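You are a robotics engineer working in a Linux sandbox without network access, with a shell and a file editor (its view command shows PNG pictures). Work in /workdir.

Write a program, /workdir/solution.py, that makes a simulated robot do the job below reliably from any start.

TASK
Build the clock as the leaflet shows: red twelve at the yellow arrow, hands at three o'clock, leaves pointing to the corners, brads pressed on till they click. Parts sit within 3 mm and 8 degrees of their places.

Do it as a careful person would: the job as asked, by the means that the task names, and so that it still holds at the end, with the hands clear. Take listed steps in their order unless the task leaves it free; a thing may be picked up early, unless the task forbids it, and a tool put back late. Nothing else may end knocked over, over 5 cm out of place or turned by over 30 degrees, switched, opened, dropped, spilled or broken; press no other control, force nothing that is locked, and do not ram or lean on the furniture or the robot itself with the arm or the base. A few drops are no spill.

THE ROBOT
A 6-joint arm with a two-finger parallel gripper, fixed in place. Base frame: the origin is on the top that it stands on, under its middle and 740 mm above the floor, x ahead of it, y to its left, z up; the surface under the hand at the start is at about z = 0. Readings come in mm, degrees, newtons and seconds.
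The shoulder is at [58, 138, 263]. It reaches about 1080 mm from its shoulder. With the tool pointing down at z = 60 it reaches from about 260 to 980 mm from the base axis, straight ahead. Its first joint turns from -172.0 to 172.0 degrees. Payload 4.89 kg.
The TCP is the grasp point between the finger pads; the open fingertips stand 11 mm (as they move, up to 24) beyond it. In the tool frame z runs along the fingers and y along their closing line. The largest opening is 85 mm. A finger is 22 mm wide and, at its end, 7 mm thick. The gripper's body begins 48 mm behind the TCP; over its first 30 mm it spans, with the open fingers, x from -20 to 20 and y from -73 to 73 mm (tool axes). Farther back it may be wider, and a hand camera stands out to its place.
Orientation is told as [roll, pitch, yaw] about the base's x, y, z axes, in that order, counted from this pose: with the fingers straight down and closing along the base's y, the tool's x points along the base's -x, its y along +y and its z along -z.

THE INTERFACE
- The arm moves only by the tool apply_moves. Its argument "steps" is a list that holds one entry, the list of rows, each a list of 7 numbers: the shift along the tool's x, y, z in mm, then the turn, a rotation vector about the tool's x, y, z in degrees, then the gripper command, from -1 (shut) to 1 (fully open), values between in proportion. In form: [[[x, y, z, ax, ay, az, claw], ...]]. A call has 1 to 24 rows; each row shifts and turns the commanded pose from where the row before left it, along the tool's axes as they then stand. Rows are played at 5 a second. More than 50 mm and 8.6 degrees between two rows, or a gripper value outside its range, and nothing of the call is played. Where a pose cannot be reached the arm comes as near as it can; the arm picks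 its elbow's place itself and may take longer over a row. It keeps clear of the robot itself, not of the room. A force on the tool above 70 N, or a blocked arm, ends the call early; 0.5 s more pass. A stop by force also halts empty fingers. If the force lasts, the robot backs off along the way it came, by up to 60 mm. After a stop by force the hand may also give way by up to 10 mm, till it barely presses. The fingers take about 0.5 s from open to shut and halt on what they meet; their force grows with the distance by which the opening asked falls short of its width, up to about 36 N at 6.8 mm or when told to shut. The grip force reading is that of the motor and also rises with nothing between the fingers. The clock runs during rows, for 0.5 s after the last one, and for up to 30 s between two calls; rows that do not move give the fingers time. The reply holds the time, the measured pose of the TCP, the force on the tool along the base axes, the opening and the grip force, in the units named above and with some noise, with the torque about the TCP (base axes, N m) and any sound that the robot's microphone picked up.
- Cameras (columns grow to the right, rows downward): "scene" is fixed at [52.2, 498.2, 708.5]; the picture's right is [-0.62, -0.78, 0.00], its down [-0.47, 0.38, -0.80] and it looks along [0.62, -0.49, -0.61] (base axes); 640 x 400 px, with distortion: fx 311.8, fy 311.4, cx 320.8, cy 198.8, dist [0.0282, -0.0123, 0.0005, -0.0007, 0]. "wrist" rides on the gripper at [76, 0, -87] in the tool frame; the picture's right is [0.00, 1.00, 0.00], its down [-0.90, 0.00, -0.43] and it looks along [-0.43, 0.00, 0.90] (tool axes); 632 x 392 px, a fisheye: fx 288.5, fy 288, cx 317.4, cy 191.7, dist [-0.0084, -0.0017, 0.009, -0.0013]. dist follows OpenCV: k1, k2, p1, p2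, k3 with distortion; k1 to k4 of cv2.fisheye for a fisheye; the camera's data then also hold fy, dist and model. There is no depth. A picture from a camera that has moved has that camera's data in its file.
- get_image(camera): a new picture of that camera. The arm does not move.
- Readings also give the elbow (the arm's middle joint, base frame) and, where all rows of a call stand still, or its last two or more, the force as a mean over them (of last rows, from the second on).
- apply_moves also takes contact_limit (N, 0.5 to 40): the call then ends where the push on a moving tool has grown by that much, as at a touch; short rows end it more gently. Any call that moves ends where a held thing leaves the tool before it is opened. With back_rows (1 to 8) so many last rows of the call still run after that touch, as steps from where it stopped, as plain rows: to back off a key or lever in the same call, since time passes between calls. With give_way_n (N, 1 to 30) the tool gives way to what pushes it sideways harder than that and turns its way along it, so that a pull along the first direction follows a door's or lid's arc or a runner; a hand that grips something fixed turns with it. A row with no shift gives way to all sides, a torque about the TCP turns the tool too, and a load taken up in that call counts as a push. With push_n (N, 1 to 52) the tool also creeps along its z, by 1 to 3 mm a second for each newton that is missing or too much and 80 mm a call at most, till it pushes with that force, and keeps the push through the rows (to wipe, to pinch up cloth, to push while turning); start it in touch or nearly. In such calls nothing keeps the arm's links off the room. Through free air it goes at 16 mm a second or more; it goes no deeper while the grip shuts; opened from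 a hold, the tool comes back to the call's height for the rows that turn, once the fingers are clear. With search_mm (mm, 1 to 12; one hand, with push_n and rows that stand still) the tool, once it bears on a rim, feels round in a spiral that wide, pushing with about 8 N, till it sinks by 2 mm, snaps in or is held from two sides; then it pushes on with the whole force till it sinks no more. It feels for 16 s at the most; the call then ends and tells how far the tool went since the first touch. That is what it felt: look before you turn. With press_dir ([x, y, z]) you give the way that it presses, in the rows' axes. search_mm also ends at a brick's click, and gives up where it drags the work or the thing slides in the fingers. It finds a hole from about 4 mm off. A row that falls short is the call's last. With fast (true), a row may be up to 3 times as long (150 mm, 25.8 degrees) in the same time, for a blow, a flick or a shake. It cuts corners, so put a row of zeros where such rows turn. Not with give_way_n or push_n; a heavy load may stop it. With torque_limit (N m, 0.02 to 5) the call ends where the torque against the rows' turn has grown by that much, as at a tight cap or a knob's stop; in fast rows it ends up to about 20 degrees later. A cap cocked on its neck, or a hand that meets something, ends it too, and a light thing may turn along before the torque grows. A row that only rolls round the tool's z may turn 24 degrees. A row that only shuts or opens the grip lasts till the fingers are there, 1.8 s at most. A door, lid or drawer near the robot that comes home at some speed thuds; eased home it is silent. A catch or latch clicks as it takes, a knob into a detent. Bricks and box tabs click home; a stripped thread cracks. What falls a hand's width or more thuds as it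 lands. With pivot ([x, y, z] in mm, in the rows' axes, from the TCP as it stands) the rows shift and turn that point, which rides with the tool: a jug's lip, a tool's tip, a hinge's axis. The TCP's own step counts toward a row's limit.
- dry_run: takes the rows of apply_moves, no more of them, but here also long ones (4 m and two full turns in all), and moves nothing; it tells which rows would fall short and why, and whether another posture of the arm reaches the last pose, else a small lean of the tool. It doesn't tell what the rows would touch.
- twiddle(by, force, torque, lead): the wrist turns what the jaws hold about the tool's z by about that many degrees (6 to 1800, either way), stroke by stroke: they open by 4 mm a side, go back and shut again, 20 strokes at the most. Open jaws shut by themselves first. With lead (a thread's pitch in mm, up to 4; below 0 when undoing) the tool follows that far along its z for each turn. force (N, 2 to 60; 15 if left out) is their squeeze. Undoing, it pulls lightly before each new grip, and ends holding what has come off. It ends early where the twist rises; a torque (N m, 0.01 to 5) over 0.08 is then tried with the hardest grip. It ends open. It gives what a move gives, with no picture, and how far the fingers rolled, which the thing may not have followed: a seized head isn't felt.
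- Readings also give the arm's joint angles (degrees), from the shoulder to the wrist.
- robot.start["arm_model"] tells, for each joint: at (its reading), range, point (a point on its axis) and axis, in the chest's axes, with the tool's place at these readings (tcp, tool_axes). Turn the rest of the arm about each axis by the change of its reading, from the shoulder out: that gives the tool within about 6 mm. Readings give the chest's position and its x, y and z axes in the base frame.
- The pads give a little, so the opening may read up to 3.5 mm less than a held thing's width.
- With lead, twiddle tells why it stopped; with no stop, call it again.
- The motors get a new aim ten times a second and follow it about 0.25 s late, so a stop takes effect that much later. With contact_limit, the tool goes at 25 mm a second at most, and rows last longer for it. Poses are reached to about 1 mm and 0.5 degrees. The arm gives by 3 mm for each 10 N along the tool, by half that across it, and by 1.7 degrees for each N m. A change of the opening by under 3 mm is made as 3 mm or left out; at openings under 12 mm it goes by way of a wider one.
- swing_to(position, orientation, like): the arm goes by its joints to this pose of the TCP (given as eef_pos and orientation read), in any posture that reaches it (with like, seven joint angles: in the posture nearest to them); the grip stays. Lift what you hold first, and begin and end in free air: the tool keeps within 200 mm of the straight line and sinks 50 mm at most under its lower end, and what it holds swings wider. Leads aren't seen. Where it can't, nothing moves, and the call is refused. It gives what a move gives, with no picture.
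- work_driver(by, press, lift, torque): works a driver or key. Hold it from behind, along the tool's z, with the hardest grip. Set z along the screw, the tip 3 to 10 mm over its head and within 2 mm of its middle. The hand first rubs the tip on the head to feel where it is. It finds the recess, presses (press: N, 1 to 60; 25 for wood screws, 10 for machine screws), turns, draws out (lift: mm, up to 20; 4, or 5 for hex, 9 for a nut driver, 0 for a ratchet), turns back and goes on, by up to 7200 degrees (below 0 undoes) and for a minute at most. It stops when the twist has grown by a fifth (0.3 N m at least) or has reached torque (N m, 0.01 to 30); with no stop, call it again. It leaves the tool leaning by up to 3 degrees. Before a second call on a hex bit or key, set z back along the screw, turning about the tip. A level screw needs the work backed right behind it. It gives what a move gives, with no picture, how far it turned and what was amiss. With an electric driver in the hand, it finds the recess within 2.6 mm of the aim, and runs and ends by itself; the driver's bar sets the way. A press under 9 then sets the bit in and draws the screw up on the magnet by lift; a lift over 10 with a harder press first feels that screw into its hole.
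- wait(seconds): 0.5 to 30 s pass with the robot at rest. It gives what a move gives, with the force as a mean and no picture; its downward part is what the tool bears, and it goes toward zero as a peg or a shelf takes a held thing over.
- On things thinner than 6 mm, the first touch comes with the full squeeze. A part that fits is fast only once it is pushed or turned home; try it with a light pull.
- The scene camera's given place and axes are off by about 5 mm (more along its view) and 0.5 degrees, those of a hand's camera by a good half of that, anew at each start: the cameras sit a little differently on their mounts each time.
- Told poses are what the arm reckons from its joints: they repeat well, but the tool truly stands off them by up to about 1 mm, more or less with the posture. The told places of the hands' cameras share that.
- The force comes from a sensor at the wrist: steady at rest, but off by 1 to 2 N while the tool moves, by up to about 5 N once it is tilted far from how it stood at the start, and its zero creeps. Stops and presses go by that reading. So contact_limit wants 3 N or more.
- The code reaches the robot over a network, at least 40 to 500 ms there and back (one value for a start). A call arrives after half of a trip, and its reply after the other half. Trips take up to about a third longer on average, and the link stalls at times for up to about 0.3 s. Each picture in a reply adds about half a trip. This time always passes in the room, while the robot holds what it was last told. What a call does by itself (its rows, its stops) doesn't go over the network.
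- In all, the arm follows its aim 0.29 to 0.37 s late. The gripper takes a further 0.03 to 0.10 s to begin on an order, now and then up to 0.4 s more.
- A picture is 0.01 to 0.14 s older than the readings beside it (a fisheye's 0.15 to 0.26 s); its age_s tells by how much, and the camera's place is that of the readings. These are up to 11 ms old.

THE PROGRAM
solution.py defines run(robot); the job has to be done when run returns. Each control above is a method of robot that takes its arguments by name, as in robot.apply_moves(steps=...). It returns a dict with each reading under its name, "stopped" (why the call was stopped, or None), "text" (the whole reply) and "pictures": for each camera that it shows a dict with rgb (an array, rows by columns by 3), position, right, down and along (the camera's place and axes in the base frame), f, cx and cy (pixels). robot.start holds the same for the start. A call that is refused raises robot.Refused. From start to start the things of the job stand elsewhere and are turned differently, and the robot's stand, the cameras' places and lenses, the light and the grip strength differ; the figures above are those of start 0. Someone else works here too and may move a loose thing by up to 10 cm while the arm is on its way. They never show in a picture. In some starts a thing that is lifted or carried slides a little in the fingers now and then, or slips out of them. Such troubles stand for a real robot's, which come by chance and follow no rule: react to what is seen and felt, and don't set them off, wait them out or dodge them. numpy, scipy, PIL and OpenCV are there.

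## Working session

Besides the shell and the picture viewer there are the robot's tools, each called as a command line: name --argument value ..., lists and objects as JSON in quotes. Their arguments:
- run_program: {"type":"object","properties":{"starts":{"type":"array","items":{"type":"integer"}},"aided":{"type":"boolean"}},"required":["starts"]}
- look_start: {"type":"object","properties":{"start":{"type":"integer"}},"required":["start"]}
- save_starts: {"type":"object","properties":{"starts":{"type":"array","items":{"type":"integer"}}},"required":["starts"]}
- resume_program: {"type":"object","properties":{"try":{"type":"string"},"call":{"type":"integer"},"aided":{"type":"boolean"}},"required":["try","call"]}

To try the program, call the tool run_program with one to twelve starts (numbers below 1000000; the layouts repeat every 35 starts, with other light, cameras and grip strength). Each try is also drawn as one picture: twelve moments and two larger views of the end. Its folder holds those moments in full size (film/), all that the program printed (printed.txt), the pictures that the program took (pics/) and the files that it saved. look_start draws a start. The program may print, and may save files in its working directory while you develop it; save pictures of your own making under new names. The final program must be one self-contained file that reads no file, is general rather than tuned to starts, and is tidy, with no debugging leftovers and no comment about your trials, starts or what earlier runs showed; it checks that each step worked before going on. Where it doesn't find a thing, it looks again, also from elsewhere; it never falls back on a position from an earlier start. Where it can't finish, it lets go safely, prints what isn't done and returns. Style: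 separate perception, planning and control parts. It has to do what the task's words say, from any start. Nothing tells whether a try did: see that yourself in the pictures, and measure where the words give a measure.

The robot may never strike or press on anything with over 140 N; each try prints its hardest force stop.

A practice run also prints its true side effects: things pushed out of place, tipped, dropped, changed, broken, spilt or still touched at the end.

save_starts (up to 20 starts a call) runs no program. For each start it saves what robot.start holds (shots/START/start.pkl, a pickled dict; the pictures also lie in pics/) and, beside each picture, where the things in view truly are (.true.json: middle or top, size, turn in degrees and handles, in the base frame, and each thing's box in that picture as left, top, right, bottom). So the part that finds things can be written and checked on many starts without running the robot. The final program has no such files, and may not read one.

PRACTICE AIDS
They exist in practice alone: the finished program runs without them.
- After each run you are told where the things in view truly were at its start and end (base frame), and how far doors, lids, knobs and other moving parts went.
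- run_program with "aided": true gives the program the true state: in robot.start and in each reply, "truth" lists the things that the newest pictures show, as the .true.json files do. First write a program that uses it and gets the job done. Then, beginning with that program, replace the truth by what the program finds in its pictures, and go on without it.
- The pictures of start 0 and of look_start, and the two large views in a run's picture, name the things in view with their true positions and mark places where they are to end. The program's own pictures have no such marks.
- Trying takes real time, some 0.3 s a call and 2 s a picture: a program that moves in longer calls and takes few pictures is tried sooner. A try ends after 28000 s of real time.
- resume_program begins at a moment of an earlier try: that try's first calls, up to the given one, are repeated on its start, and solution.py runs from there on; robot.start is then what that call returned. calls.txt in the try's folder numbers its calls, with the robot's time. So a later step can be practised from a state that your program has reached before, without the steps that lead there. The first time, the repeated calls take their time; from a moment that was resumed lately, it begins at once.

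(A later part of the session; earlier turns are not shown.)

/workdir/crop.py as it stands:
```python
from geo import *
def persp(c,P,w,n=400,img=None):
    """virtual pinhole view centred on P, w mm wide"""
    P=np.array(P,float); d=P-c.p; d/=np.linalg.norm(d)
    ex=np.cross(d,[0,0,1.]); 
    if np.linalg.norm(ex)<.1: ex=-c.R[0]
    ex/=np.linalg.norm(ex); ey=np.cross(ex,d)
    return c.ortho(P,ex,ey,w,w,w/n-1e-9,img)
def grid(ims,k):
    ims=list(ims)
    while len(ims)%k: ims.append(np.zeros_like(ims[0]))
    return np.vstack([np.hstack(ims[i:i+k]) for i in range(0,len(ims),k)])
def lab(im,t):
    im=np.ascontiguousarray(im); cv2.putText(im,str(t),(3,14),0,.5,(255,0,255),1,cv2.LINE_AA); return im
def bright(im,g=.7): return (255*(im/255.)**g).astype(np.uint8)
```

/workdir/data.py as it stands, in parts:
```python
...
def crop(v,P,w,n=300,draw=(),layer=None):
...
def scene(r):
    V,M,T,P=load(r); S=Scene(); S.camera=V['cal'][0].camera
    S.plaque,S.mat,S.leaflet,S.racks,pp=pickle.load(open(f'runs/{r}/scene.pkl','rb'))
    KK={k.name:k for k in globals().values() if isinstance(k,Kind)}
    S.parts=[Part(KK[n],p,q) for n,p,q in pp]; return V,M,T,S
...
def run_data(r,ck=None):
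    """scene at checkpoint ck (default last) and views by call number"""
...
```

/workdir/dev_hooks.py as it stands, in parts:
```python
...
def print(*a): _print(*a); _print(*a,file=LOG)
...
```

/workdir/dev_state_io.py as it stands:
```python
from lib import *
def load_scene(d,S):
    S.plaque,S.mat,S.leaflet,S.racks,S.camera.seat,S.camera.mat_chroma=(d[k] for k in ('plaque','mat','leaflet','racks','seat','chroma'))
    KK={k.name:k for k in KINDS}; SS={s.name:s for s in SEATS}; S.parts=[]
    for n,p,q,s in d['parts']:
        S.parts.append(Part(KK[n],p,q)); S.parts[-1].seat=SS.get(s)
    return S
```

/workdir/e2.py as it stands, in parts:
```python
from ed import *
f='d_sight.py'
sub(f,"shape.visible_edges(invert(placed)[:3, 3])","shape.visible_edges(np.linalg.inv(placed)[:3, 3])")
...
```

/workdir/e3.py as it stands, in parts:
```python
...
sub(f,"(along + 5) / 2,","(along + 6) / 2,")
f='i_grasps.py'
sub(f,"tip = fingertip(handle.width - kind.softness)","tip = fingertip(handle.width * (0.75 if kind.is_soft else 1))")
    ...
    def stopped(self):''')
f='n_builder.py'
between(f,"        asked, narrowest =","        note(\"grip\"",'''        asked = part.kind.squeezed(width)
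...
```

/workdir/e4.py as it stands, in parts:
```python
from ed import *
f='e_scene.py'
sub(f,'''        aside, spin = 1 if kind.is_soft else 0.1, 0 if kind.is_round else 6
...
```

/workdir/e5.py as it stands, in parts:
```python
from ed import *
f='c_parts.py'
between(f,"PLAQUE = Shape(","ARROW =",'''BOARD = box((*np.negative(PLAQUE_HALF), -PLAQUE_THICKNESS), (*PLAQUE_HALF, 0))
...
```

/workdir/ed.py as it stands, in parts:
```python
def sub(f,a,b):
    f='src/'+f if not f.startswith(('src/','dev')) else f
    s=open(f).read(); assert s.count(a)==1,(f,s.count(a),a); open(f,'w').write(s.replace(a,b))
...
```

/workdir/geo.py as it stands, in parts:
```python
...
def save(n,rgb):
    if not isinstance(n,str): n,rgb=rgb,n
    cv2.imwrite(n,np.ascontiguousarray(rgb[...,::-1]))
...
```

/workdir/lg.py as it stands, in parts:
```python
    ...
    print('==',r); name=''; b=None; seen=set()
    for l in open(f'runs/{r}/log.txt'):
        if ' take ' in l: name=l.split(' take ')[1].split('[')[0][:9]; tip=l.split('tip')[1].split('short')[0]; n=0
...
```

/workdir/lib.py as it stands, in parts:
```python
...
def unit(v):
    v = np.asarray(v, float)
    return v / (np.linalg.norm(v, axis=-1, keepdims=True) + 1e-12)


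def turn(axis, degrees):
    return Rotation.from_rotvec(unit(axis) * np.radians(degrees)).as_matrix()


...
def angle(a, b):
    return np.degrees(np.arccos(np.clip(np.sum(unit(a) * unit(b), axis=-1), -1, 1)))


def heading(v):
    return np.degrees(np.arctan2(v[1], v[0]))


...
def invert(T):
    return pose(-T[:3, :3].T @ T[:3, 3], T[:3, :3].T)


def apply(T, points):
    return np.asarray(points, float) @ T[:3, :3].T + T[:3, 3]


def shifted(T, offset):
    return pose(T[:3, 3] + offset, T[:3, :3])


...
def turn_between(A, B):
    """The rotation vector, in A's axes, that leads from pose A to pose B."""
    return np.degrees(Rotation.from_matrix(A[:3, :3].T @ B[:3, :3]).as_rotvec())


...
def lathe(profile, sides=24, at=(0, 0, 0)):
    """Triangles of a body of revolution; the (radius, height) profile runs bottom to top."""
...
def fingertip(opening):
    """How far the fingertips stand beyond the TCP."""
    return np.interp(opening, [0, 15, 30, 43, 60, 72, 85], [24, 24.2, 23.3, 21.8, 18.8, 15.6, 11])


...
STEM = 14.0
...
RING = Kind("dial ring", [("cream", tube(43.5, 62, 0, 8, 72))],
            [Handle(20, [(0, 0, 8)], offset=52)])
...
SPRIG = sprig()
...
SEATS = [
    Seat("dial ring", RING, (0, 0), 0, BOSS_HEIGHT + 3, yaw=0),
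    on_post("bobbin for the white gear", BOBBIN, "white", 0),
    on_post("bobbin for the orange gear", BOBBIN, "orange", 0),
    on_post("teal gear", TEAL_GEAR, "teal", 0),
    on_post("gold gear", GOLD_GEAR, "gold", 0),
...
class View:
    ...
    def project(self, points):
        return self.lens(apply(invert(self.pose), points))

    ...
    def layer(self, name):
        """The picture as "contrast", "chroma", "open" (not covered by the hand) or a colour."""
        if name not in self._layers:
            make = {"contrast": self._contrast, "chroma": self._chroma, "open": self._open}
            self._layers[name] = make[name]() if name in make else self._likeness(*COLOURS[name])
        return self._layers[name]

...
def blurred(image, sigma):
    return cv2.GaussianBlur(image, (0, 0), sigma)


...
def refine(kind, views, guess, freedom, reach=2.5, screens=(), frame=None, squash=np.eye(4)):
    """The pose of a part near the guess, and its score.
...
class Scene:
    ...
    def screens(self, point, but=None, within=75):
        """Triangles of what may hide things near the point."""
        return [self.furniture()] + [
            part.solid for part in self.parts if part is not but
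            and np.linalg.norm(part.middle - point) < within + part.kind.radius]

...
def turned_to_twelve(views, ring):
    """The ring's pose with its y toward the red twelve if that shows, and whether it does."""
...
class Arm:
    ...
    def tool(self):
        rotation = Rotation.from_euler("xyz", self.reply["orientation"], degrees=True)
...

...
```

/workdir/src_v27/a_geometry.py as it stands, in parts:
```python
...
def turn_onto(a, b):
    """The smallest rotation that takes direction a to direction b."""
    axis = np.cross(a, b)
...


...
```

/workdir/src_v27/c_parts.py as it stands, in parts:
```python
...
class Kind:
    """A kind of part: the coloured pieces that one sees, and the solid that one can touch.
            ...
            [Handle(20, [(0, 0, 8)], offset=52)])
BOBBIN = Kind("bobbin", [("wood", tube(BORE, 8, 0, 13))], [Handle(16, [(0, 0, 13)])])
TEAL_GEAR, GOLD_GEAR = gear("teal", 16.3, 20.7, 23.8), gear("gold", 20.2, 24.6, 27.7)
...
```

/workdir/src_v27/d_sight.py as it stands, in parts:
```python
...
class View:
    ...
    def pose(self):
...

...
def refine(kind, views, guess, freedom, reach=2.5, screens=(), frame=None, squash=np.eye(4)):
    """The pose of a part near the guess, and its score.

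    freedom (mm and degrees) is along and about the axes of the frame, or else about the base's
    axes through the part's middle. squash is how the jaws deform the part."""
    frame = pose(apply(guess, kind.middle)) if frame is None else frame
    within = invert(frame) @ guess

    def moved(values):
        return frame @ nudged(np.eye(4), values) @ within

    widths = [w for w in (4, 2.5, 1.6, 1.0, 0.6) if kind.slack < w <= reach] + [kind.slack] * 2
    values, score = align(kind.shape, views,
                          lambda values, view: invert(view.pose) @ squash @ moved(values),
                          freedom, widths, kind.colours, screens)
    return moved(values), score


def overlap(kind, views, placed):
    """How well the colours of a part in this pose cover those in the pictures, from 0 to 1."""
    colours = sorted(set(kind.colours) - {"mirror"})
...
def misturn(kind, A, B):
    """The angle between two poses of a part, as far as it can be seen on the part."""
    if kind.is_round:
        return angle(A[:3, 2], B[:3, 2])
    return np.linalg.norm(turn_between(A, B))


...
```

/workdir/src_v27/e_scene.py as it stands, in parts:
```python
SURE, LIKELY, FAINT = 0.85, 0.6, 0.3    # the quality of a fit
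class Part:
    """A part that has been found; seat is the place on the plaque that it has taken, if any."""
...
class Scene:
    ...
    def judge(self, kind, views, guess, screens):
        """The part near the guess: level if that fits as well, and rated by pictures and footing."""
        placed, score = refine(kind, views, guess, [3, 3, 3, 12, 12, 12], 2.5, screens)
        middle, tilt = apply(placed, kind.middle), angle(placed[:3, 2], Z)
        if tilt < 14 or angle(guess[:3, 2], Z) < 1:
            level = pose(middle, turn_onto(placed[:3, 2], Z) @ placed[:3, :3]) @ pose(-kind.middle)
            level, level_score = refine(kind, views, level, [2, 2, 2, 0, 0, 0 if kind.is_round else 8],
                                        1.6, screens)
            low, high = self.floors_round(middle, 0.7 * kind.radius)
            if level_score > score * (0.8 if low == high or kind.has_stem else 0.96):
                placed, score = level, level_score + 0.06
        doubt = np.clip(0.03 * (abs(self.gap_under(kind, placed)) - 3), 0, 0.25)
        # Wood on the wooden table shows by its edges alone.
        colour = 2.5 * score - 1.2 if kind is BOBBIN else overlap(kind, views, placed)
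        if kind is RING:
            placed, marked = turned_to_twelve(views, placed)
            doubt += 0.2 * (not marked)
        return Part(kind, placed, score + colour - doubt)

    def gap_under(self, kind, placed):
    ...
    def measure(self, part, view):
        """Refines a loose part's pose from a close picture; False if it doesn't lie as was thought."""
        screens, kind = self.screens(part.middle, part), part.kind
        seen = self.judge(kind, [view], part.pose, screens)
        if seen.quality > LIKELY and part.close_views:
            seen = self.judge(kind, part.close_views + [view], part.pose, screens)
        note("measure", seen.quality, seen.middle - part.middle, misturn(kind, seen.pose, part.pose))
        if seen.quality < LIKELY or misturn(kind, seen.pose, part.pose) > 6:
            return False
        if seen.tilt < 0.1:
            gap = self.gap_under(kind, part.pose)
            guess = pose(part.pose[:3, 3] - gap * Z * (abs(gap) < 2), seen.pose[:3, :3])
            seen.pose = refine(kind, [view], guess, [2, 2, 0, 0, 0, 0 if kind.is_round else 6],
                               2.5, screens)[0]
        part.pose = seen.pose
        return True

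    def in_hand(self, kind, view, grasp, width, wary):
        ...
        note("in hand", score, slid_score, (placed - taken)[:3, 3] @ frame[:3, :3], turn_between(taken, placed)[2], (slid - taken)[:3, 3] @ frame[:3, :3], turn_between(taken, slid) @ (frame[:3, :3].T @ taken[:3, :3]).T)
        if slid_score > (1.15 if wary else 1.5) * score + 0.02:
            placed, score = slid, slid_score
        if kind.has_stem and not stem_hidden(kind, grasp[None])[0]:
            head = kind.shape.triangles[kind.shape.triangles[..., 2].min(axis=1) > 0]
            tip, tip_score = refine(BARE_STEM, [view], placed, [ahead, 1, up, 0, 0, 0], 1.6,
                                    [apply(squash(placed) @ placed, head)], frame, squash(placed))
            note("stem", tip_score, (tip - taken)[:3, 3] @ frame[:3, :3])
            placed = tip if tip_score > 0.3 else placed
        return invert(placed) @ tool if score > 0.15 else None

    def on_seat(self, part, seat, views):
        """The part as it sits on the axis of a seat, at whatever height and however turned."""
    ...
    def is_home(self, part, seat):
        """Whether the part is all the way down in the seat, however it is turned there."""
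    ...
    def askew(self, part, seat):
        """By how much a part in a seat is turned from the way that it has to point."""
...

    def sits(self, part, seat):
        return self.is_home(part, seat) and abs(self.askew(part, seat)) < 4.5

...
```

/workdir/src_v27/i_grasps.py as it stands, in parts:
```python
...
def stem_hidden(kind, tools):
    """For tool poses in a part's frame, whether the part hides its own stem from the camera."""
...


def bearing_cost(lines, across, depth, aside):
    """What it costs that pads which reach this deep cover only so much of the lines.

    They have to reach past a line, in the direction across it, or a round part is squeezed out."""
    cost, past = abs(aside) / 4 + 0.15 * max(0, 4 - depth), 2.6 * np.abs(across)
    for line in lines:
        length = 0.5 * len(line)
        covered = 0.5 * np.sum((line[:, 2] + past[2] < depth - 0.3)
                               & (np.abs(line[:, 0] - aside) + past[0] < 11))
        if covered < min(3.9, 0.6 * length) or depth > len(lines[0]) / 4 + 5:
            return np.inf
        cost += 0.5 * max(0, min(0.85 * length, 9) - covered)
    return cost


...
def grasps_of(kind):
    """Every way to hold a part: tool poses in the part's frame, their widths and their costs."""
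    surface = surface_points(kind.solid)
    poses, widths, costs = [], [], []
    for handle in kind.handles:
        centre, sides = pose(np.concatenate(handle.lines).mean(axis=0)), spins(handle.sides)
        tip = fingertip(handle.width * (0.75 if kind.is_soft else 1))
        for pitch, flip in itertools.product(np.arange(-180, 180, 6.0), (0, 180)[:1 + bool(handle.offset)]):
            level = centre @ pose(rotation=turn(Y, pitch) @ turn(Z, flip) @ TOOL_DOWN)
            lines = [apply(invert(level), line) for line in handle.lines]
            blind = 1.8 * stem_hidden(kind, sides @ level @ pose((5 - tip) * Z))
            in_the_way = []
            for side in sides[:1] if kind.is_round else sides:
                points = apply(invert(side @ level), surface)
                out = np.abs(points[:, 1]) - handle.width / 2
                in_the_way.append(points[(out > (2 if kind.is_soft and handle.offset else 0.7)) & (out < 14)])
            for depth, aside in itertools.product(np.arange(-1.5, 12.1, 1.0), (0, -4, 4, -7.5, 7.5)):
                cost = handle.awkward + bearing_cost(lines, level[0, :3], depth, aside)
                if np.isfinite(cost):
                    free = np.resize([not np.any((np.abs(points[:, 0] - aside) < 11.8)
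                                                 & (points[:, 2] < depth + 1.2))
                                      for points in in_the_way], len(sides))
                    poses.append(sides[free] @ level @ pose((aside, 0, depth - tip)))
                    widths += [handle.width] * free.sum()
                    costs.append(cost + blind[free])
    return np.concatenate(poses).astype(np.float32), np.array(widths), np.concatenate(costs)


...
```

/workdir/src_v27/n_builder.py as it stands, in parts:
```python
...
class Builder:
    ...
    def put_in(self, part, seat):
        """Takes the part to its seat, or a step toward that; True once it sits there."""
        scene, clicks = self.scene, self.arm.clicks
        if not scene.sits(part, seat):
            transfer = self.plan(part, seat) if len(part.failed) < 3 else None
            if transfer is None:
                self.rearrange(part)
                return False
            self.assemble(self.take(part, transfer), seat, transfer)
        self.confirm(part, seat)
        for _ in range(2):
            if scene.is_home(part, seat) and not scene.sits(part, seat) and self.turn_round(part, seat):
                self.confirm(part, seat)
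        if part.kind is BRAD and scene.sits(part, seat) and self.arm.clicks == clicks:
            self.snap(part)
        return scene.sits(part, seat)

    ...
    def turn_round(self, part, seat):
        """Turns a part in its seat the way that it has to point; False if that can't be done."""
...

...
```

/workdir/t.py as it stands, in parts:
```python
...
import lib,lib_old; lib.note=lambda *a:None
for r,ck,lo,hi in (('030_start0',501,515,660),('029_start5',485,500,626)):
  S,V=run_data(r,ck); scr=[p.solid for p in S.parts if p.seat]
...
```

```bash
cd /workdir && ./build.sh >/dev/null 2>&1; cat build.sh; cat > t_ring.py <<'E'
import lib; lib.note=lambda *a:None
from data import *
ims=[]
for r,ck,n in (('026_start0',58,62),('026_start1',54,57),('026_start10',59,63),('026_start5',58,62)):
    S,V=run_data(r,ck); ring=[p for p in S.parts if p.kind is RING][0]; v=V[n]
    sc=S.screens(ring.middle,ring)
    p,s=refine(RING,[v],ring.pose,[3,3,3,12,12,12],2.5,sc)
    q,m=turned_to_twelve([v],p)
    print(r,turn_between(ring.pose,p),m,turn_between(ring.pose,q))
    ims.append(crop(v,ring.middle,170,330,[(np.array([[0,r_,8] for r_ in (38,42,64,68)],float),ring.pose)]))
save('ring',grid(ims,4))
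E
OMP_NUM_THREADS=1 python3 t_ring.py
```

```text
#!/bin/bash
# usage: build.sh [extra dev file]   -> solution.py
cd /workdir
python3 - "$@" <<'P'
import glob,sys
parts=[open(f).read().strip('\n') for f in sorted(glob.glob('src/[a-z]_*.py'))]
lib='\n\n\n'.join(parts)+'\n'
open('lib.py','w').write(lib)
open('solution.py','w').write(lib+''.join('\n\n'+open(f).read() for f in sys.argv[1:]))
P
026_start0 [0.69 0.2  4.48] False [0.69 0.2  4.48]
026_start1 [0.41 0.54 1.13] False [0.41 0.54 1.13]
026_start10 [ 0.88  0.34 -2.37] False [ 0.88  0.34 -2.37]
026_start5 [0.63 0.37 0.15] False [0.63 0.37 0.15]Traceback (most recent call last):
  File "/workdir/t_ring.py", line 11, in <module>
    save('ring',grid(ims,4))
    ~~~~^^^^^^^^^^^^^^^^^^^^
  File "/workdir/geo.py", line 49, in save
    cv2.imwrite(n,np.ascontiguousarray(rgb[...,::-1]))
    ~~~~~~~~~~~^^^^^^^^^^^^^^^^^^^^^^^^^^^^^^^^^^^^^^^
cv2.error: OpenCV(4.12.0) /io/opencv/modules/imgcodecs/src/loadsave.cpp:1051: error: (-2:Unspecified error) could not find a writer for the specified extension in function 'imwrite_'
```

```bash
cd /workdir && cat > e1.py <<'E'
from ed import *
sub('d_sight.py','''                          freedom, widths, kind.colours, screens)
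    return moved(values), score
''','''                          freedom, widths, kind.colours, screens)
    placed = moved(values)
    if kind.is_round:
        placed[:3, :3] = turn_onto(guess[:3, 2], placed[:3, 2]) @ guess[:3, :3]
    return placed, score
''')
sub('d_sight.py','''    """The angle between two poses of a part, as far as it can be seen on the part."""
    if kind.is_round:''','''    """The angle between two poses of a part, as far as it shows in the part's outline."""
    if kind.is_round:''')
sub('e_scene.py','''        if kind is RING:
            placed, marked = turned_to_twelve(views, placed)
            doubt += 0.2 * (not marked)
        return Part(kind, placed, score + colour - doubt)
''','''        placed, marked = turned_to_twelve(views, placed) if kind is RING else (placed, True)
        return Part(kind, placed, min(score + colour - doubt, np.inf if marked else LIKELY - 0.1))
''')
sub('e_scene.py','''        if seen.quality < LIKELY or misturn(kind, seen.pose, part.pose) > 6:
''','''        if seen.quality < LIKELY or np.linalg.norm(turn_between(seen.pose, part.pose)) > 6:
''')
sub('e_scene.py','''            placed = tip if tip_score > 0.3 else placed
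''','''            placed = tip if tip_score > 0.3 else placed
        if kind is RING:
            placed = turned_to_twelve([view], placed)[0]
''')
sub('e_scene.py','''abs(self.askew(part, seat)) < 4.5''','''abs(self.askew(part, seat)) < 6.5''')
sub('n_builder.py','''            if scene.is_home(part, seat) and not scene.sits(part, seat) and self.turn_round(part, seat):
''','''            if (scene.is_home(part, seat) and abs(scene.askew(part, seat)) > 4.5
                    and self.turn_round(part, seat)):
''')
sub('i_grasps.py','''def bearing_cost(''','''def twelve_hidden(kind, tools):
    """For tool poses in a part's frame, whether it is the ring with its twelve far from the camera."""
    return (kind is RING) & (np.sum((TWELVE - tools[:, :3, 3]) * tools[:, :3, 0], axis=1) < 25)


def bearing_cost(''')
sub('i_grasps.py','''            blind = 1.8 * stem_hidden(kind, sides @ level @ pose((5 - tip) * Z))
''','''            tools = sides @ level @ pose((5 - tip) * Z)
            blind = 1.8 * (stem_hidden(kind, tools) | twelve_hidden(kind, tools))
''')
sub('c_parts.py','''BOBBIN = Kind(''','''TWELVE = (0, 53, 8)
BOBBIN = Kind(''')
E
python3 e1.py; ./build.sh; grep -n "take\|in hand\|stem\|before\|after\|above\|height\|==" runs/030_start0/log.txt | cut -c1-200 | head -90
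```

```text
1:== #374 blue flower t=746 cpu=1
2:    379 take blue flower [ 494.74 -111.54   17.45] 55.75 w 35 5.5 tilt 17.33 41.91 tip [ 1.62 -0.43 10.14] short 0.0
8:    389 before T:[-0.3  0.1 -0.7] yaw+0.0 tilt 1/0
9:    389 in hand 0.46 0.49 [0.   0.03 0.34] -0.0 [0.43 0.03 0.26] [-0.   -1.52  0.  ]
10:    389 stem 0.47 [0.   0.1  0.62]
11:    389 after  T:[ 0.1 -0.  -0.3] yaw+0.0 tilt 1/0
12:    391 above [-0.54 -0.24]
13:    392 height 11.41 1.6 [0.2, -0.4, 0.3]
14:    393 height 1.61 1.6 [0.2, -0.2, 0.5]
19:== #402 upper red flower t=806 cpu=5
20:    402 take red flower [ 419.69 -180.91   26.99] 0.0 w 35 5.5 tilt 18.0 17.88 tip [ 2.01 -1.16  4.87] short 0.0
26:    412 before T:[0.3 0.4 0.2] yaw+0.0 tilt 1/0
27:    412 in hand 0.49 0.53 [-0.26  0.    0.  ] 0.0 [ 0.46  0.01 -0.4 ] [ 0.   -2.22  0.  ]
28:    412 stem 0.23 [-0.87 -0.39  0.  ]
29:    412 after  T:[0.1 0.4 0.3] yaw+0.0 tilt 1/0
30:    415 above [-0.32  0.46]
31:    416 height 9.18 1.6 [3.1, -2.1, 0.1]
32:    417 height 8.88 1.6 [3.1, -2.0, -1.5]
33:    418 height 8.38 1.6 [2.7, -1.7, -1.3]
35:    421 before T:[0.1 0.  0.2] yaw+0.0 tilt 2/0
36:    421 in hand 0.49 0.52 [ 0.49 -0.    0.  ] -0.0 [ 0.56  0.01 -0.11] [ 0.   -2.51  0.  ]
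37:    421 stem 0.24 [ 0.73 -0.68  0.  ]
38:    421 after  T:[0.5 0.  0. ] yaw+0.0 tilt 2/0
39:    422 above [0.4  0.31]
40:    423 height 1.22 1.6 [-0.1, -0.5, 0.8]
44:== #427 yellow flower t=848 cpu=7
45:    427 take yellow flower [ 324.53 -356.9    14.22] 0.0 w 35 5.5 tilt 18.0 17.84 tip [ 1.16 -2.01  4.87] short 0.0
51:    438 before T:[ 1.  -0.2 -1. ] yaw+0.0 tilt 1/0
52:    438 in hand 0.39 0.42 [ 0.99 -0.04  0.  ] -0.0 [ 0.28 -0.05  0.85] [-0.   -1.39 -0.  ]
53:    438 stem 0.36 [ 1.21 -0.75  0.  ]
54:    438 after  T:[ 2.1  0.6 -1.3] yaw+0.0 tilt 1/0
55:    439 above [0.35 0.36]
56:    440 height 12.09 1.6 [-0.1, -0.6, 0.0]
58:    443 before T:[ 2.5  0.9 -1.2] yaw+0.0 tilt 3/0
59:    443 in hand 0.41 0.4 [0.05 0.   0.  ] -0.0 [-0.25  0.   -0.16] [0.   1.43 0.  ]
60:    443 stem 0.24 [0.02 0.16 0.  ]
61:    443 after  T:[ 2.6  0.9 -1.3] yaw+0.0 tilt 3/0
62:    444 above [0.58 0.03]
63:    445 height 12.29 1.6 [-0.1, -0.3, 0.7]
65:    448 before T:[ 2.7  0.3 -1.7] yaw+0.0 tilt 4/0
66:    448 in hand 0.37 0.38 [ 0.01 -0.02  0.  ] -0.0 [-0.44 -0.03 -0.18] [0.   2.58 0.  ]
67:    448 stem 0.23 [-0.28 -0.48  0.  ]
68:    448 after  T:[ 2.7  0.4 -1.7] yaw+0.0 tilt 4/0
69:    450 above [ 0.52 -0.13]
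70:    451 height 12.33 1.6 [0.4, -0.4, 0.5]
72:    454 before T:[ 2.8  0.1 -1.3] yaw+0.0 tilt 4/0
73:    454 in hand 0.38 0.42 [-0.17 -0.02  0.  ] -0.0 [-0.61 -0.02 -0.35] [0.   2.85 0.  ]
74:    454 stem 0.31 [-1.89 -0.26  0.  ]
75:    454 after  T:[ 1.   0.3 -0.8] yaw+0.0 tilt 4/0
76:    455 above [ 0.01 -0.41]
77:    456 height 1.29 1.6 [0.3, -0.3, 0.2]
81:== #460 lower red flower t=907 cpu=11
82:    460 take red flower [ 456.25 -240.48   14.62] 0.0 w 35 5.5 tilt 18.0 17.95 tip [2.32 0.   4.87] short 0.0
88:    472 before T:[1.5 0.4 0.2] yaw+0.0 tilt 0/0
89:    472 in hand 0.5 0.53 [-0.15 -0.05  0.  ] 0.0 [ 0.6  -0.05 -0.63] [-0.   -2.59  0.  ]
90:    472 stem 0.28 [-0.67 -0.33  0.  ]
91:    472 after  T:[1.3 0.4 0.2] yaw+0.0 tilt 0/0
92:    474 above [-0.21  0.73]
93:    475 height 13.09 1.6 [0.4, -0.3, -0.3]
95:    478 before T:[ 1.9 -0.1 -0.4] yaw+0.0 tilt 2/0
96:    478 in hand 0.52 0.54 [-0.38 -0.03  0.  ] -0.0 [ 0.73 -0.03 -1.03] [-0.   -2.49  0.  ]
97:    478 stem 0.4 [-1.43 -0.13  0.  ]
98:    478 after  T:[0.5 0.1 0. ] yaw+0.0 tilt 2/0
99:    480 above [-0.06  0.25]
100:    481 height 9.33 1.6 [3.3, -2.1, -2.0]
101:    482 height 9.03 1.6 [2.4, -3.2, 0.4]
102:    483 height 8.13 1.6 [3.1, -2.3, -0.6]
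104:    486 before T:[0.2 0.2 0.3] yaw+0.0 tilt 0/0
105:    486 in hand 0.49 0.53 [ 1.3  -0.04  0.  ] 0.0 [ 0.51 -0.03  0.43] [-0.   -2.09  0.  ]
106:    486 stem 0.35 [ 0.72 -0.3   0.  ]
107:    486 after  T:[0.8 0.5 0. ] yaw+0.0 tilt 0/0
108:    489 above [-0.54  0.26]
109:    490 height 12.7 1.6 [-0.4, -0.1, 4.1]
111:    493 before T:[1.  0.4 0.1] yaw+0.0 tilt 2/0
112:    493 in hand 0.49 0.53 [ 0.07 -0.01  0.  ] 0.0 [ 0.58  0.01 -0.34] [-0.   -2.44  0.  ]
113:    493 stem 0.36 [-0.62  0.21  0.  ]
114:    493 after  T:[0.5 0.2 0.3] yaw+0.0 tilt 2/0
115:    495 above [ 0.3 -0.6]
116:    496 height 11.23 1.6 [-0.1, 0.3, 1.8]
117:    497 height 1.33 1.6 [0.1, -0.5, -0.1]
121:== #501 upper leaves t=975 cpu=14
122:    506 take leaf sprig [ 409.23 -307.77    8.95] 89.57 w 42.78 5.5 tilt 29.65 59.83 tip [6.62 9.38 4.57] short 6.01
128:    518 before T:[-1.9  0.2  0.9] yaw+12.9 tilt 1/0
129:    518 in hand 0.49 0.48 [-0.96 -1.93 -0.  ] 12.83 [-1.41 -2.07 -0.13] [ 0.32  3.12 12.9 ]
130:    518 after  T:[-1.   0.3  2.3] yaw+0.1 tilt 1/0
131:    519 above [ 0.41 -0.27]
132:    520 height 6.52 6.34 [1.5, 1.1, 0.9]
137:    528 take leaf sprig [450.47 -39.8   29.03] 0.0 w 16.0 5.5 tilt 0.0 0.17 tip [-0.   -7.5   2.02] short 0.0
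146:    544 take leaf sprig [449.48 -38.96  29.41] 0.0 w 44.44 5.5 tilt 18.0 18.13 tip [-2.33 12.01  4.22] short 0.08
151:    554 before T:[ 2.3  2.1 -0.6] yaw-2.1 tilt 0/0
```

```bash
cd /workdir && cat src/b_hand.py; cat > t_fl.py <<'E'
import lib; lib.note=lambda *a:None
from data import *
S,V=run_data('030_start0')
ims=[]
for n in (389,412,438,472,478,486):
    v=V[n]
    P=apply(v.tool,[0,0,22])
    ims.append(crop(v,P,60,420))
save('v/fl.png',grid(ims,3))
cv2.imwrite('v/full.png',V[472].rgb[...,::-1])
E
OMP_NUM_THREADS=1 python3 t_fl.py
```

```text
# ======================================================================================
# The robot's hand and stand.
# ======================================================================================

WIDEST = 85.0
CAMERA_PLACE = np.array([76.0, 0.0, -87.0])
HAND_BODY = [((-20, -73, -95), (20, 73, -48)), ((-56, -42, -160), (42, 42, -88)),
             ((42, -20, -125), (100, 20, -78))]
STAND_PLATE = np.array([(-112, -220, 70), (152, 152, 101)])


def fingertip(opening):
    """How far the fingertips stand beyond the TCP."""
    return np.interp(opening, [0, 15, 30, 43, 60, 72, 85], [24, 24.2, 23.3, 21.8, 18.8, 15.6, 11])


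def both_sides(low, high):
    return [(low, high), ((low[0], -high[1], low[2]), (high[0], -low[1], high[2]))]


def finger_links(opening):
    half, tip = opening / 2, fingertip(opening)
    return (both_sides((-14, half, tip - 58), (14, half + 28, tip - 38))
            + both_sides((-20, half, tip - 75), (20, min(73, half + 48), tip - 52)))


def hand_boxes(opening):
    """What the hand covers in its own camera's picture."""
    half, tip = opening / 2, fingertip(opening)
    return (both_sides((-11.5, half - 0.5, tip - 38), (11.5, half + 9, tip + 0.8))
            + both_sides((-20, half - 2, -90), (20, half + 42, tip - 33))
            + [((-22, -40, -100), (24, 40, -46))])


def hand_triangles(opening):
    return np.concatenate([box(*part) for part in hand_boxes(opening)])


def stand_triangles():
    """The plate that the arm stands on, its shoulder and the camera mast."""
    return np.concatenate([box(STAND_PLATE[0] * (1, 1, 0), STAND_PLATE[1]),
                           lathe([(70, 0), (70, 330), (0, 330)], at=(60, 0, 0)),
                           lathe([(52, 0), (52, 900), (0, 900)], at=(-100, -165, 0))])
```

View /workdir/v/fl.png

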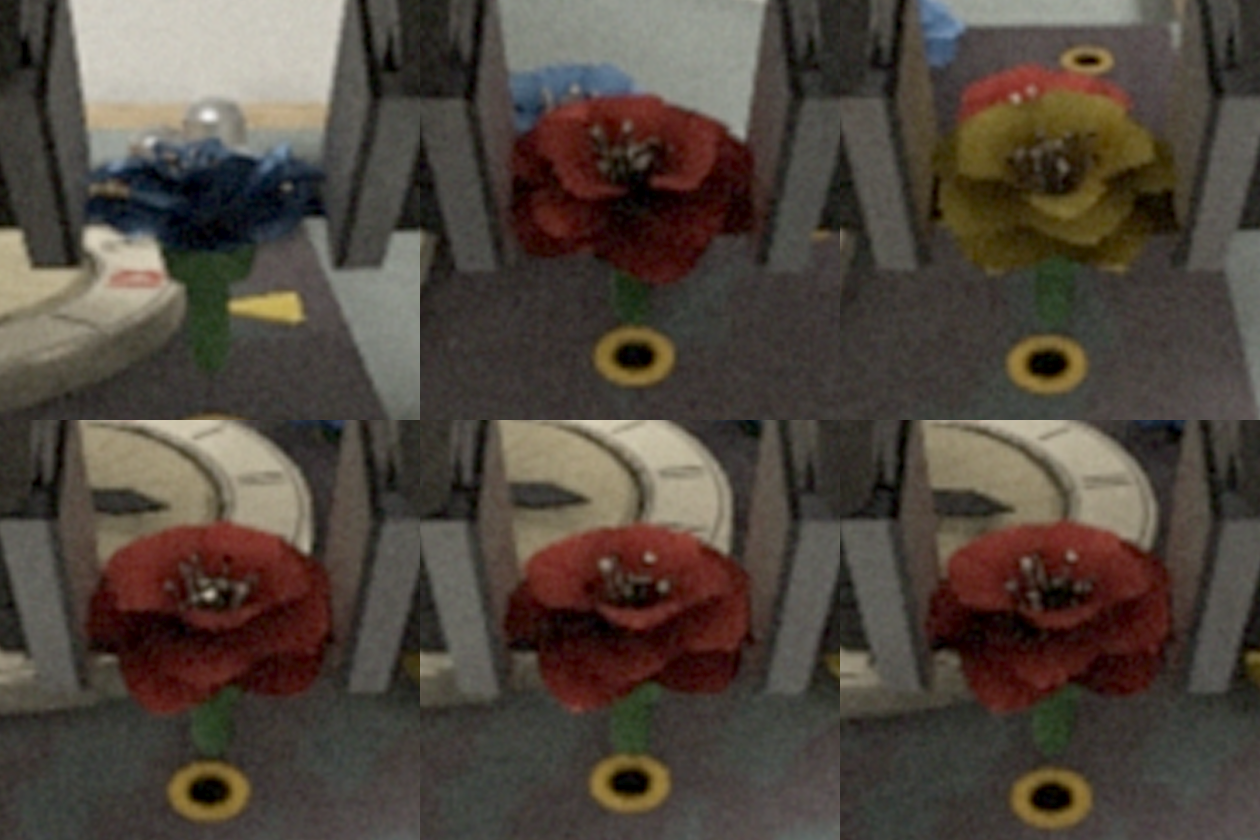

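```bash
cd /workdir; cat > t_fl.py <<'E'
import lib; lib.note=lambda *a:None
from data import *
S,V=run_data('030_start0')
ims=[]
for n in (412,438,443,472,478,486):
    v=V[n]
    P=apply(v.tool,[0,0,22])-14*Z
    ims.append(crop(v,P,24,280))
for n in (412,438,443,472,478,486):
    v=V[n]
    P=apply(v.tool,[0,0,22])-14*Z
    ims.append(crop(v,P,24,280,layer=['green']))
save('v/fl.png',grid(ims,6))
E
OMP_NUM_THREADS=1 python3 t_fl.py
```

```text
(no output)
```

View /workdir/v/fl.png

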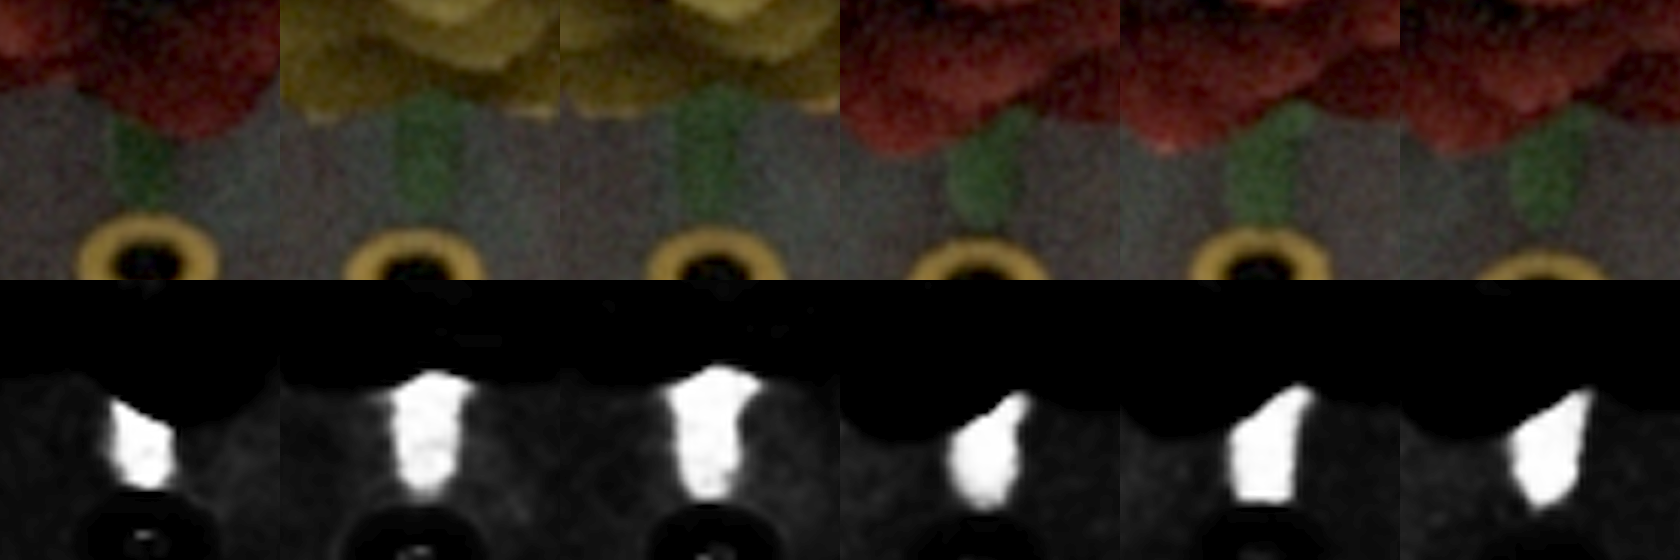

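```bash
cd /workdir && cat > t_fl.py <<'E'
import lib; lib.note=lambda *a:None
from data import *
import copy,re,sys
TIP=Kind("tip",[("green",lathe([(0,0.4-STEM),(1.8,0.4-STEM),(3,2.4-STEM),(3,6-STEM)],12))],[],slack=0.4)
def only(v,mode):
    w=copy.copy(v); w._layers=dict(v._layers)
    if mode==1: w._layers['contrast']=np.dstack([30*blurred(v.layer('green'),0.5)]*2)
    if mode==2: w._layers['contrast']=np.dstack([np.clip(v.layer('chroma')[...,:2]@np.float32((-30,15)),-99,99)]*2)
    return w
ims=[]
for r in ('030_start0','026_start0','026_start1','026_start10','026_start5','029_start5'):
    S,V=run_data(r); seat=None; L=open(f'runs/{r}/log.txt').read().split('\n'); first=False
    for l in L:
        if l.startswith('=='): seat=[s for s in SEATS if ' '+s.name+' t=' in l]; seat=seat and seat[0]
        if ' take ' in l: first=True
        if ' before ' in l and seat and seat.kind.has_stem and first and seat.kind is not SPRIG:
            first=False; n=int(l.split()[0]); k=V.numbers.index(n); v=V[n]; v0=V[V.numbers[k-1]]
            ck=max(c for c in V.C if c<n); P=V.C[ck]['plaque']
            home=shifted(P@seat.pose,24*Z); grasp=invert(home)@v.tool; out=[]
            for mode in (0,1,2):
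                for u in (v0,v):
                    taken=u.tool@invert(grasp); tool=u.tool
                    frame=pose(apply(tool,(fingertip(35)-5)*Z),turn(Z,heading(tool[:3,1])-90))
                    slant=angle(frame[:3,3]-u.eye,-Z); a,up=(2,0) if slant<60 else (0,2)
                    res=[]
                    for d in (-1.5,1.5):
                        g=shifted(taken,d*(frame[:3,0] if a else Z))
                        t,s=refine(TIP,[only(u,mode)],g,[a,1,up,0,0,0],2.5,[],frame)
                        res.append((t-taken)[:3,3]@frame[:3,:3])
                    out.append('%5.1f/%5.1f %4.1f %.2f'%(res[0][0]+res[0][2],res[1][0]+res[1][2],res[0][1],s))
                    if mode==1 and u is v: ims.append(lab(crop(u,apply(t,[0,0,-10]),22,200,[(TIP,t)]),f'{r[:3]} {n}'))
            print(r[:3],n,'%2d'%slant,' | '.join(out),l.split('T:')[1][:18])
save('v/fl.png',grid(ims,7))
E
OMP_NUM_THREADS=1 python3 t_fl.py
```

```text
030 389 78   0.1/  0.3  0.7 0.41 |   0.2/  0.2  0.7 0.24 |   0.3/  0.5  0.6 0.32 |   0.3/  0.5  0.8 0.37 |  -0.6/  0.6  0.1 0.20 |   0.2/  0.3  0.8 0.30 [-0.3  0.1 -0.7] y
030 412 54  -0.6/ -0.5  0.1 0.39 |  -0.8/ -0.7 -0.0 0.23 |  -1.1/ -0.8  0.1 0.33 |  -0.1/  0.2 -0.0 0.32 |  -0.8/ -0.7  0.2 0.31 |  -0.1/  0.0  0.4 0.33 [0.3 0.4 0.2] yaw+
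030 438 54  -0.1/  0.2 -1.3 0.36 |   1.0/  1.4 -0.9 0.22 |   1.1/  4.1 -1.2 0.38 |   1.0/  1.4 -0.7 0.36 |  -0.6/ -0.1 -1.3 0.31 |   0.7/  0.9 -0.7 0.23 [ 1.  -0.2 -1. ] y
030 472 55  -0.1/  0.2 -1.0 0.43 |   0.1/  0.4 -0.4 0.26 |   0.2/  0.3 -1.0 0.43 |   0.0/  0.2 -0.7 0.44 |   1.0/  1.1 -0.8 0.28 |   0.0/  0.2 -0.4 0.28 [1.5 0.4 0.2] yaw+
026 389 72  -1.1/ -1.0 -0.3 0.36 |  -1.3/ -1.1 -0.2 0.25 |  -0.8/ -0.7 -0.2 0.43 |  -0.8/ -0.7 -0.1 0.40 |  -1.2/ -1.0 -0.1 0.36 |  -1.0/ -0.9 -0.2 0.33 [-0.2  0.3 -0.1] y
026 412 54  -0.1/  0.0  0.2 0.31 |   0.2/  0.8  0.7 0.19 |  -0.3/  0.6  0.2 0.32 |   2.6/  3.1  0.3 0.28 |  -0.2/  0.0  0.2 0.34 |   1.3/  1.6  0.7 0.27 [0.3 0.2 0.1] yaw+
026 435 54  -1.2/ -0.9 -1.5 0.40 |  -1.3/  3.2 -1.5 0.24 |   0.3/  2.6 -1.4 0.34 |  -0.2/  0.1 -1.4 0.37 |  -1.5/  0.2 -1.7 0.28 |  -0.6/  1.9 -1.4 0.24 [ 1.3 -0.3 -0.5] y
026 471 54  -0.1/  0.1 -1.8 0.47 |   0.1/  0.8 -1.2 0.21 |   0.9/  1.0 -1.8 0.44 |   0.2/  0.3 -1.7 0.45 |   0.9/  1.2 -1.8 0.34 |  -0.1/  0.1 -1.5 0.29 [ 1.3  0.3 -0.3] y
026 512 66  -0.4/ -0.3 -0.9 0.44 |  -0.7/ -0.4 -0.9 0.22 |   0.3/  0.5 -1.0 0.37 |  -0.1/  0.1 -0.9 0.39 |   0.1/  0.4 -1.1 0.32 |  -0.6/ -0.5 -0.9 0.34 [ 0.2 -0.5  0.8] y
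026 376 54  -0.9/ -0.4 -1.4 0.43 |  -1.8/  0.8 -0.9 0.14 |   1.4/  1.7 -1.2 0.27 |   1.4/  1.6 -0.9 0.27 |   0.2/  0.5 -1.2 0.24 |   0.5/  0.9 -1.0 0.25 [-1.2  1.1  0.9] y
026 393 54   0.3/  0.6 -0.5 0.43 |   0.7/  1.0 -0.5 0.29 |   1.6/  2.3 -0.5 0.45 |   1.3/  1.5 -0.4 0.43 |   0.5/  1.1 -0.4 0.34 |   0.9/  1.1 -0.4 0.28 [-0.1  0.8  0. ] y
026 428 54  -2.0/ -1.4  0.8 0.41 |  -2.5/  0.6  0.6 0.28 |  -0.9/ -0.7  0.9 0.46 |  -1.2/ -0.8  0.5 0.40 |  -1.4/ -1.1  0.9 0.37 |  -1.7/ -0.8  0.5 0.25 [ 0.9 -1.2 -0.5] y
026 445 54   0.5/  0.6 -0.2 0.44 |   0.9/  1.0 -0.1 0.41 |   0.3/  0.6 -0.1 0.31 |   2.8/  3.3  0.1 0.27 |   0.4/  0.6 -0.0 0.30 |   1.2/  1.6 -0.0 0.29 [-0.1  0.7  0. ] y
026 485 60  -0.8/ -0.7  1.8 0.45 |  -0.6/  2.8  1.6 0.32 |  -0.3/  2.0  1.9 0.37 |   1.1/  1.9  1.6 0.32 |  -0.5/ -0.3  1.8 0.35 |   0.0/  0.2  1.7 0.28 [ 0.4  0.  -0. ] y
026 377 54  -0.1/  0.2 -1.2 0.34 |   1.0/  1.3 -1.1 0.16 |   0.4/  0.6 -1.4 0.45 |   0.9/  1.0 -1.3 0.50 |  -0.2/  0.0 -1.5 0.33 |   0.6/  0.7 -1.2 0.37 [ 0.1 -0.2 -0.1] y
026 394 54  -0.2/ -0.1 -0.6 0.43 |   0.1/  0.3 -0.8 0.26 |  -0.6/ -0.4 -0.6 0.45 |  -0.5/ -0.2 -0.8 0.48 |  -1.1/ -0.7 -0.5 0.26 |  -0.3/ -0.2 -0.8 0.41 [ 1.3 -0.6  0.2] y
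026 436 60  -2.1/  5.3  1.0 0.24 |  -2.5/  5.8  0.9 0.21 |  -1.0/  4.7  0.9 0.40 |  -1.6/  5.1  0.9 0.36 |  -1.4/ -1.2  1.0 0.29 |  -1.9/ -1.7  0.9 0.34 [0.2 0.3 0. ] yaw+
026 515 72  -0.5/ -0.2 -0.5 0.31 |  -1.2/ -1.0 -0.4 0.38 |   0.8/  1.1 -0.5 0.37 |  -0.4/ -0.1 -0.4 0.32 |   0.0/  0.2 -0.5 0.34 |  -0.5/ -0.2 -0.4 0.26 [0.4 0.3 0.5] yaw+
026 571 60  -1.8/  1.7  0.3 0.42 |   1.5/  1.8  0.1 0.24 |  -0.0/  0.4  0.2 0.37 |   0.4/  0.6  0.2 0.42 |  -0.8/ -0.4  0.3 0.30 |  -1.6/  1.7  0.2 0.31 [ 0.7 -0.3  0.7] y
026 387 55  -1.5/ -1.3  0.6 0.42 |  -3.2/ -2.5  1.0 0.17 |   0.5/  0.7  0.7 0.28 |  -0.3/ -0.1  1.0 0.28 |   0.1/  0.4  0.6 0.23 |  -1.4/ -1.1  1.0 0.25 [0.3 0.1 0.5] yaw+
026 407 55  -0.6/ -0.5  0.8 0.43 |  -1.1/ -0.9  0.8 0.24 |   0.2/  0.7  0.7 0.36 |   0.5/  2.3  0.7 0.25 |  -0.3/ -0.3  0.8 0.37 |  -0.4/ -0.2  0.8 0.26 [ 0.4 -0.1 -0.2] y
026 427 55   2.6/  2.7  0.8 0.35 |   2.2/  2.6  0.5 0.26 |   3.7/  3.8  0.7 0.45 |   3.3/  3.5  0.5 0.41 |   3.6/  3.8  0.6 0.34 |   2.7/  3.0  0.4 0.29 [-1.1  0.3  0.3] y
026 477  2  -0.2/  0.0  0.4 0.11 |  -0.6/  0.8  0.6 0.10 |  -1.5/  1.5  0.0 0.00 |  -1.5/  1.5 -0.0 0.00 |  -1.1/  3.0 -1.0 0.09 |  -1.5/  2.8 -1.0 0.09 [ 0.3  0.7 -0.5] y
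```

View /workdir/v/fl.png

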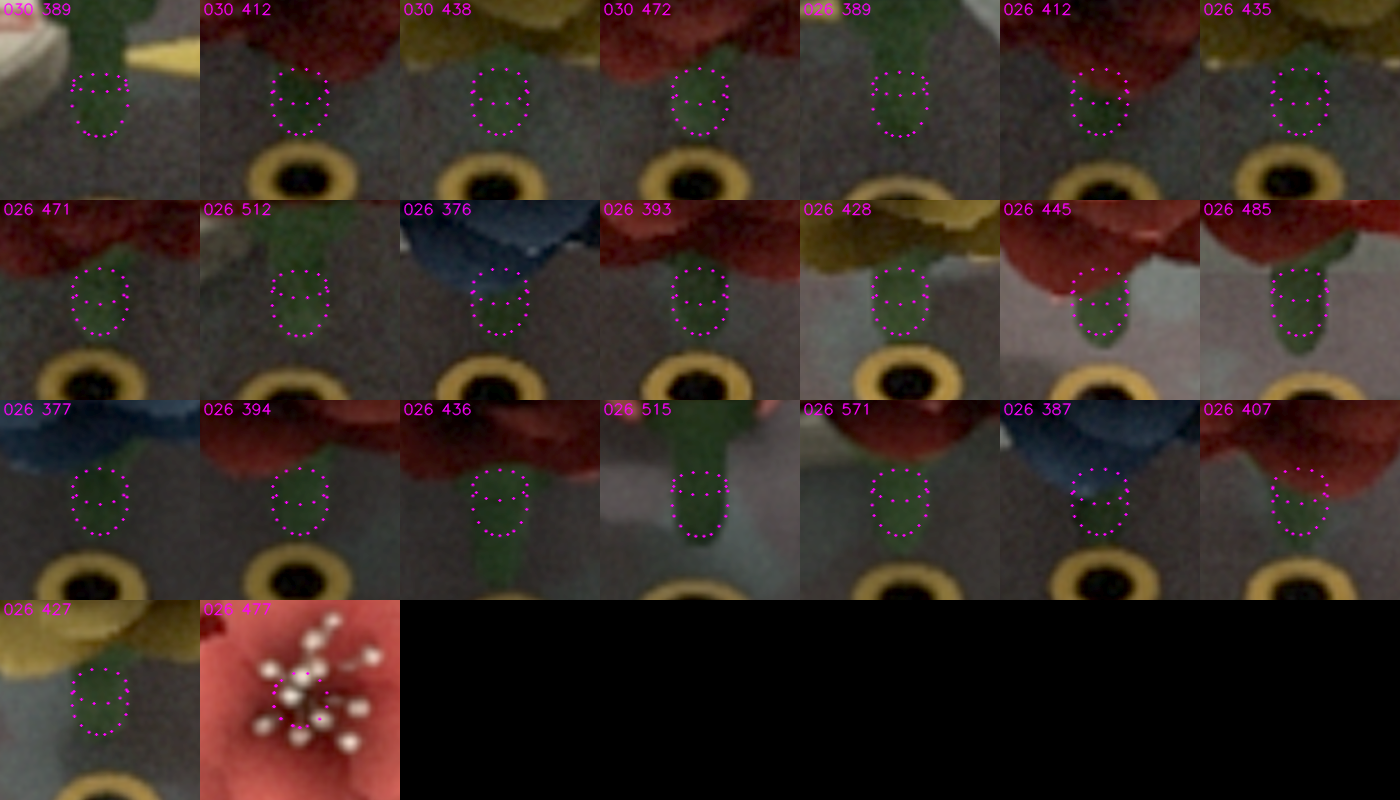

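```bash
cd /workdir && cat > t_fl2.py <<'E'
import lib; lib.note=lambda *a:None
from data import *
ims=[];im2=[]
def grid_at(v,P,w,n):
    e=v.eye; d=unit(P-e); ex=unit(np.cross(d,Z)); ey=np.cross(ex,d)
    a=(np.arange(n)+.5)/n*w-w/2; return v.project(P+a[None,:,None]*ex-a[:,None,None]*ey).astype(np.float32)
for r,n in (('030_start0',389),('026_start0',389),('026_start10',515),('026_start1',445),('026_start1',485),('026_start10',436),('026_start1',393),('030_start0',438)):
    S,V=run_data(r); v=V[n]; ck=max(c for c in V.C if c<n); seat=[s for s in SEATS if s.name==V.C[ck]['name']][0]
    P=(V.C[ck]['plaque']@seat.pose)[:3,3]+14*Z
    g=grid_at(v,P,20,340); rgb=cv2.remap(v.rgb.astype(np.float32),g,None,cv2.INTER_CUBIC)
    def ticks(im):
        im=np.ascontiguousarray(np.clip(im,0,255).astype(np.uint8))
        for k in range(21): cv2.line(im,(k*17,335),(k*17,339),(255,0,255)); cv2.line(im,(0,k*17),(4,k*17),(255,0,255))
        return im
    ims.append(lab(ticks(rgb*2.2),str(n))); im2.append(ticks(np.dstack([100+5*(rgb[...,1]-(rgb[...,0]*2+rgb[...,2])/3)]*3)))
save('v/fl.png',grid(ims[:4]+im2[:4]+ims[4:]+im2[4:],4))
E
OMP_NUM_THREADS=1 python3 t_fl2.py
```

```text
(no output)
```

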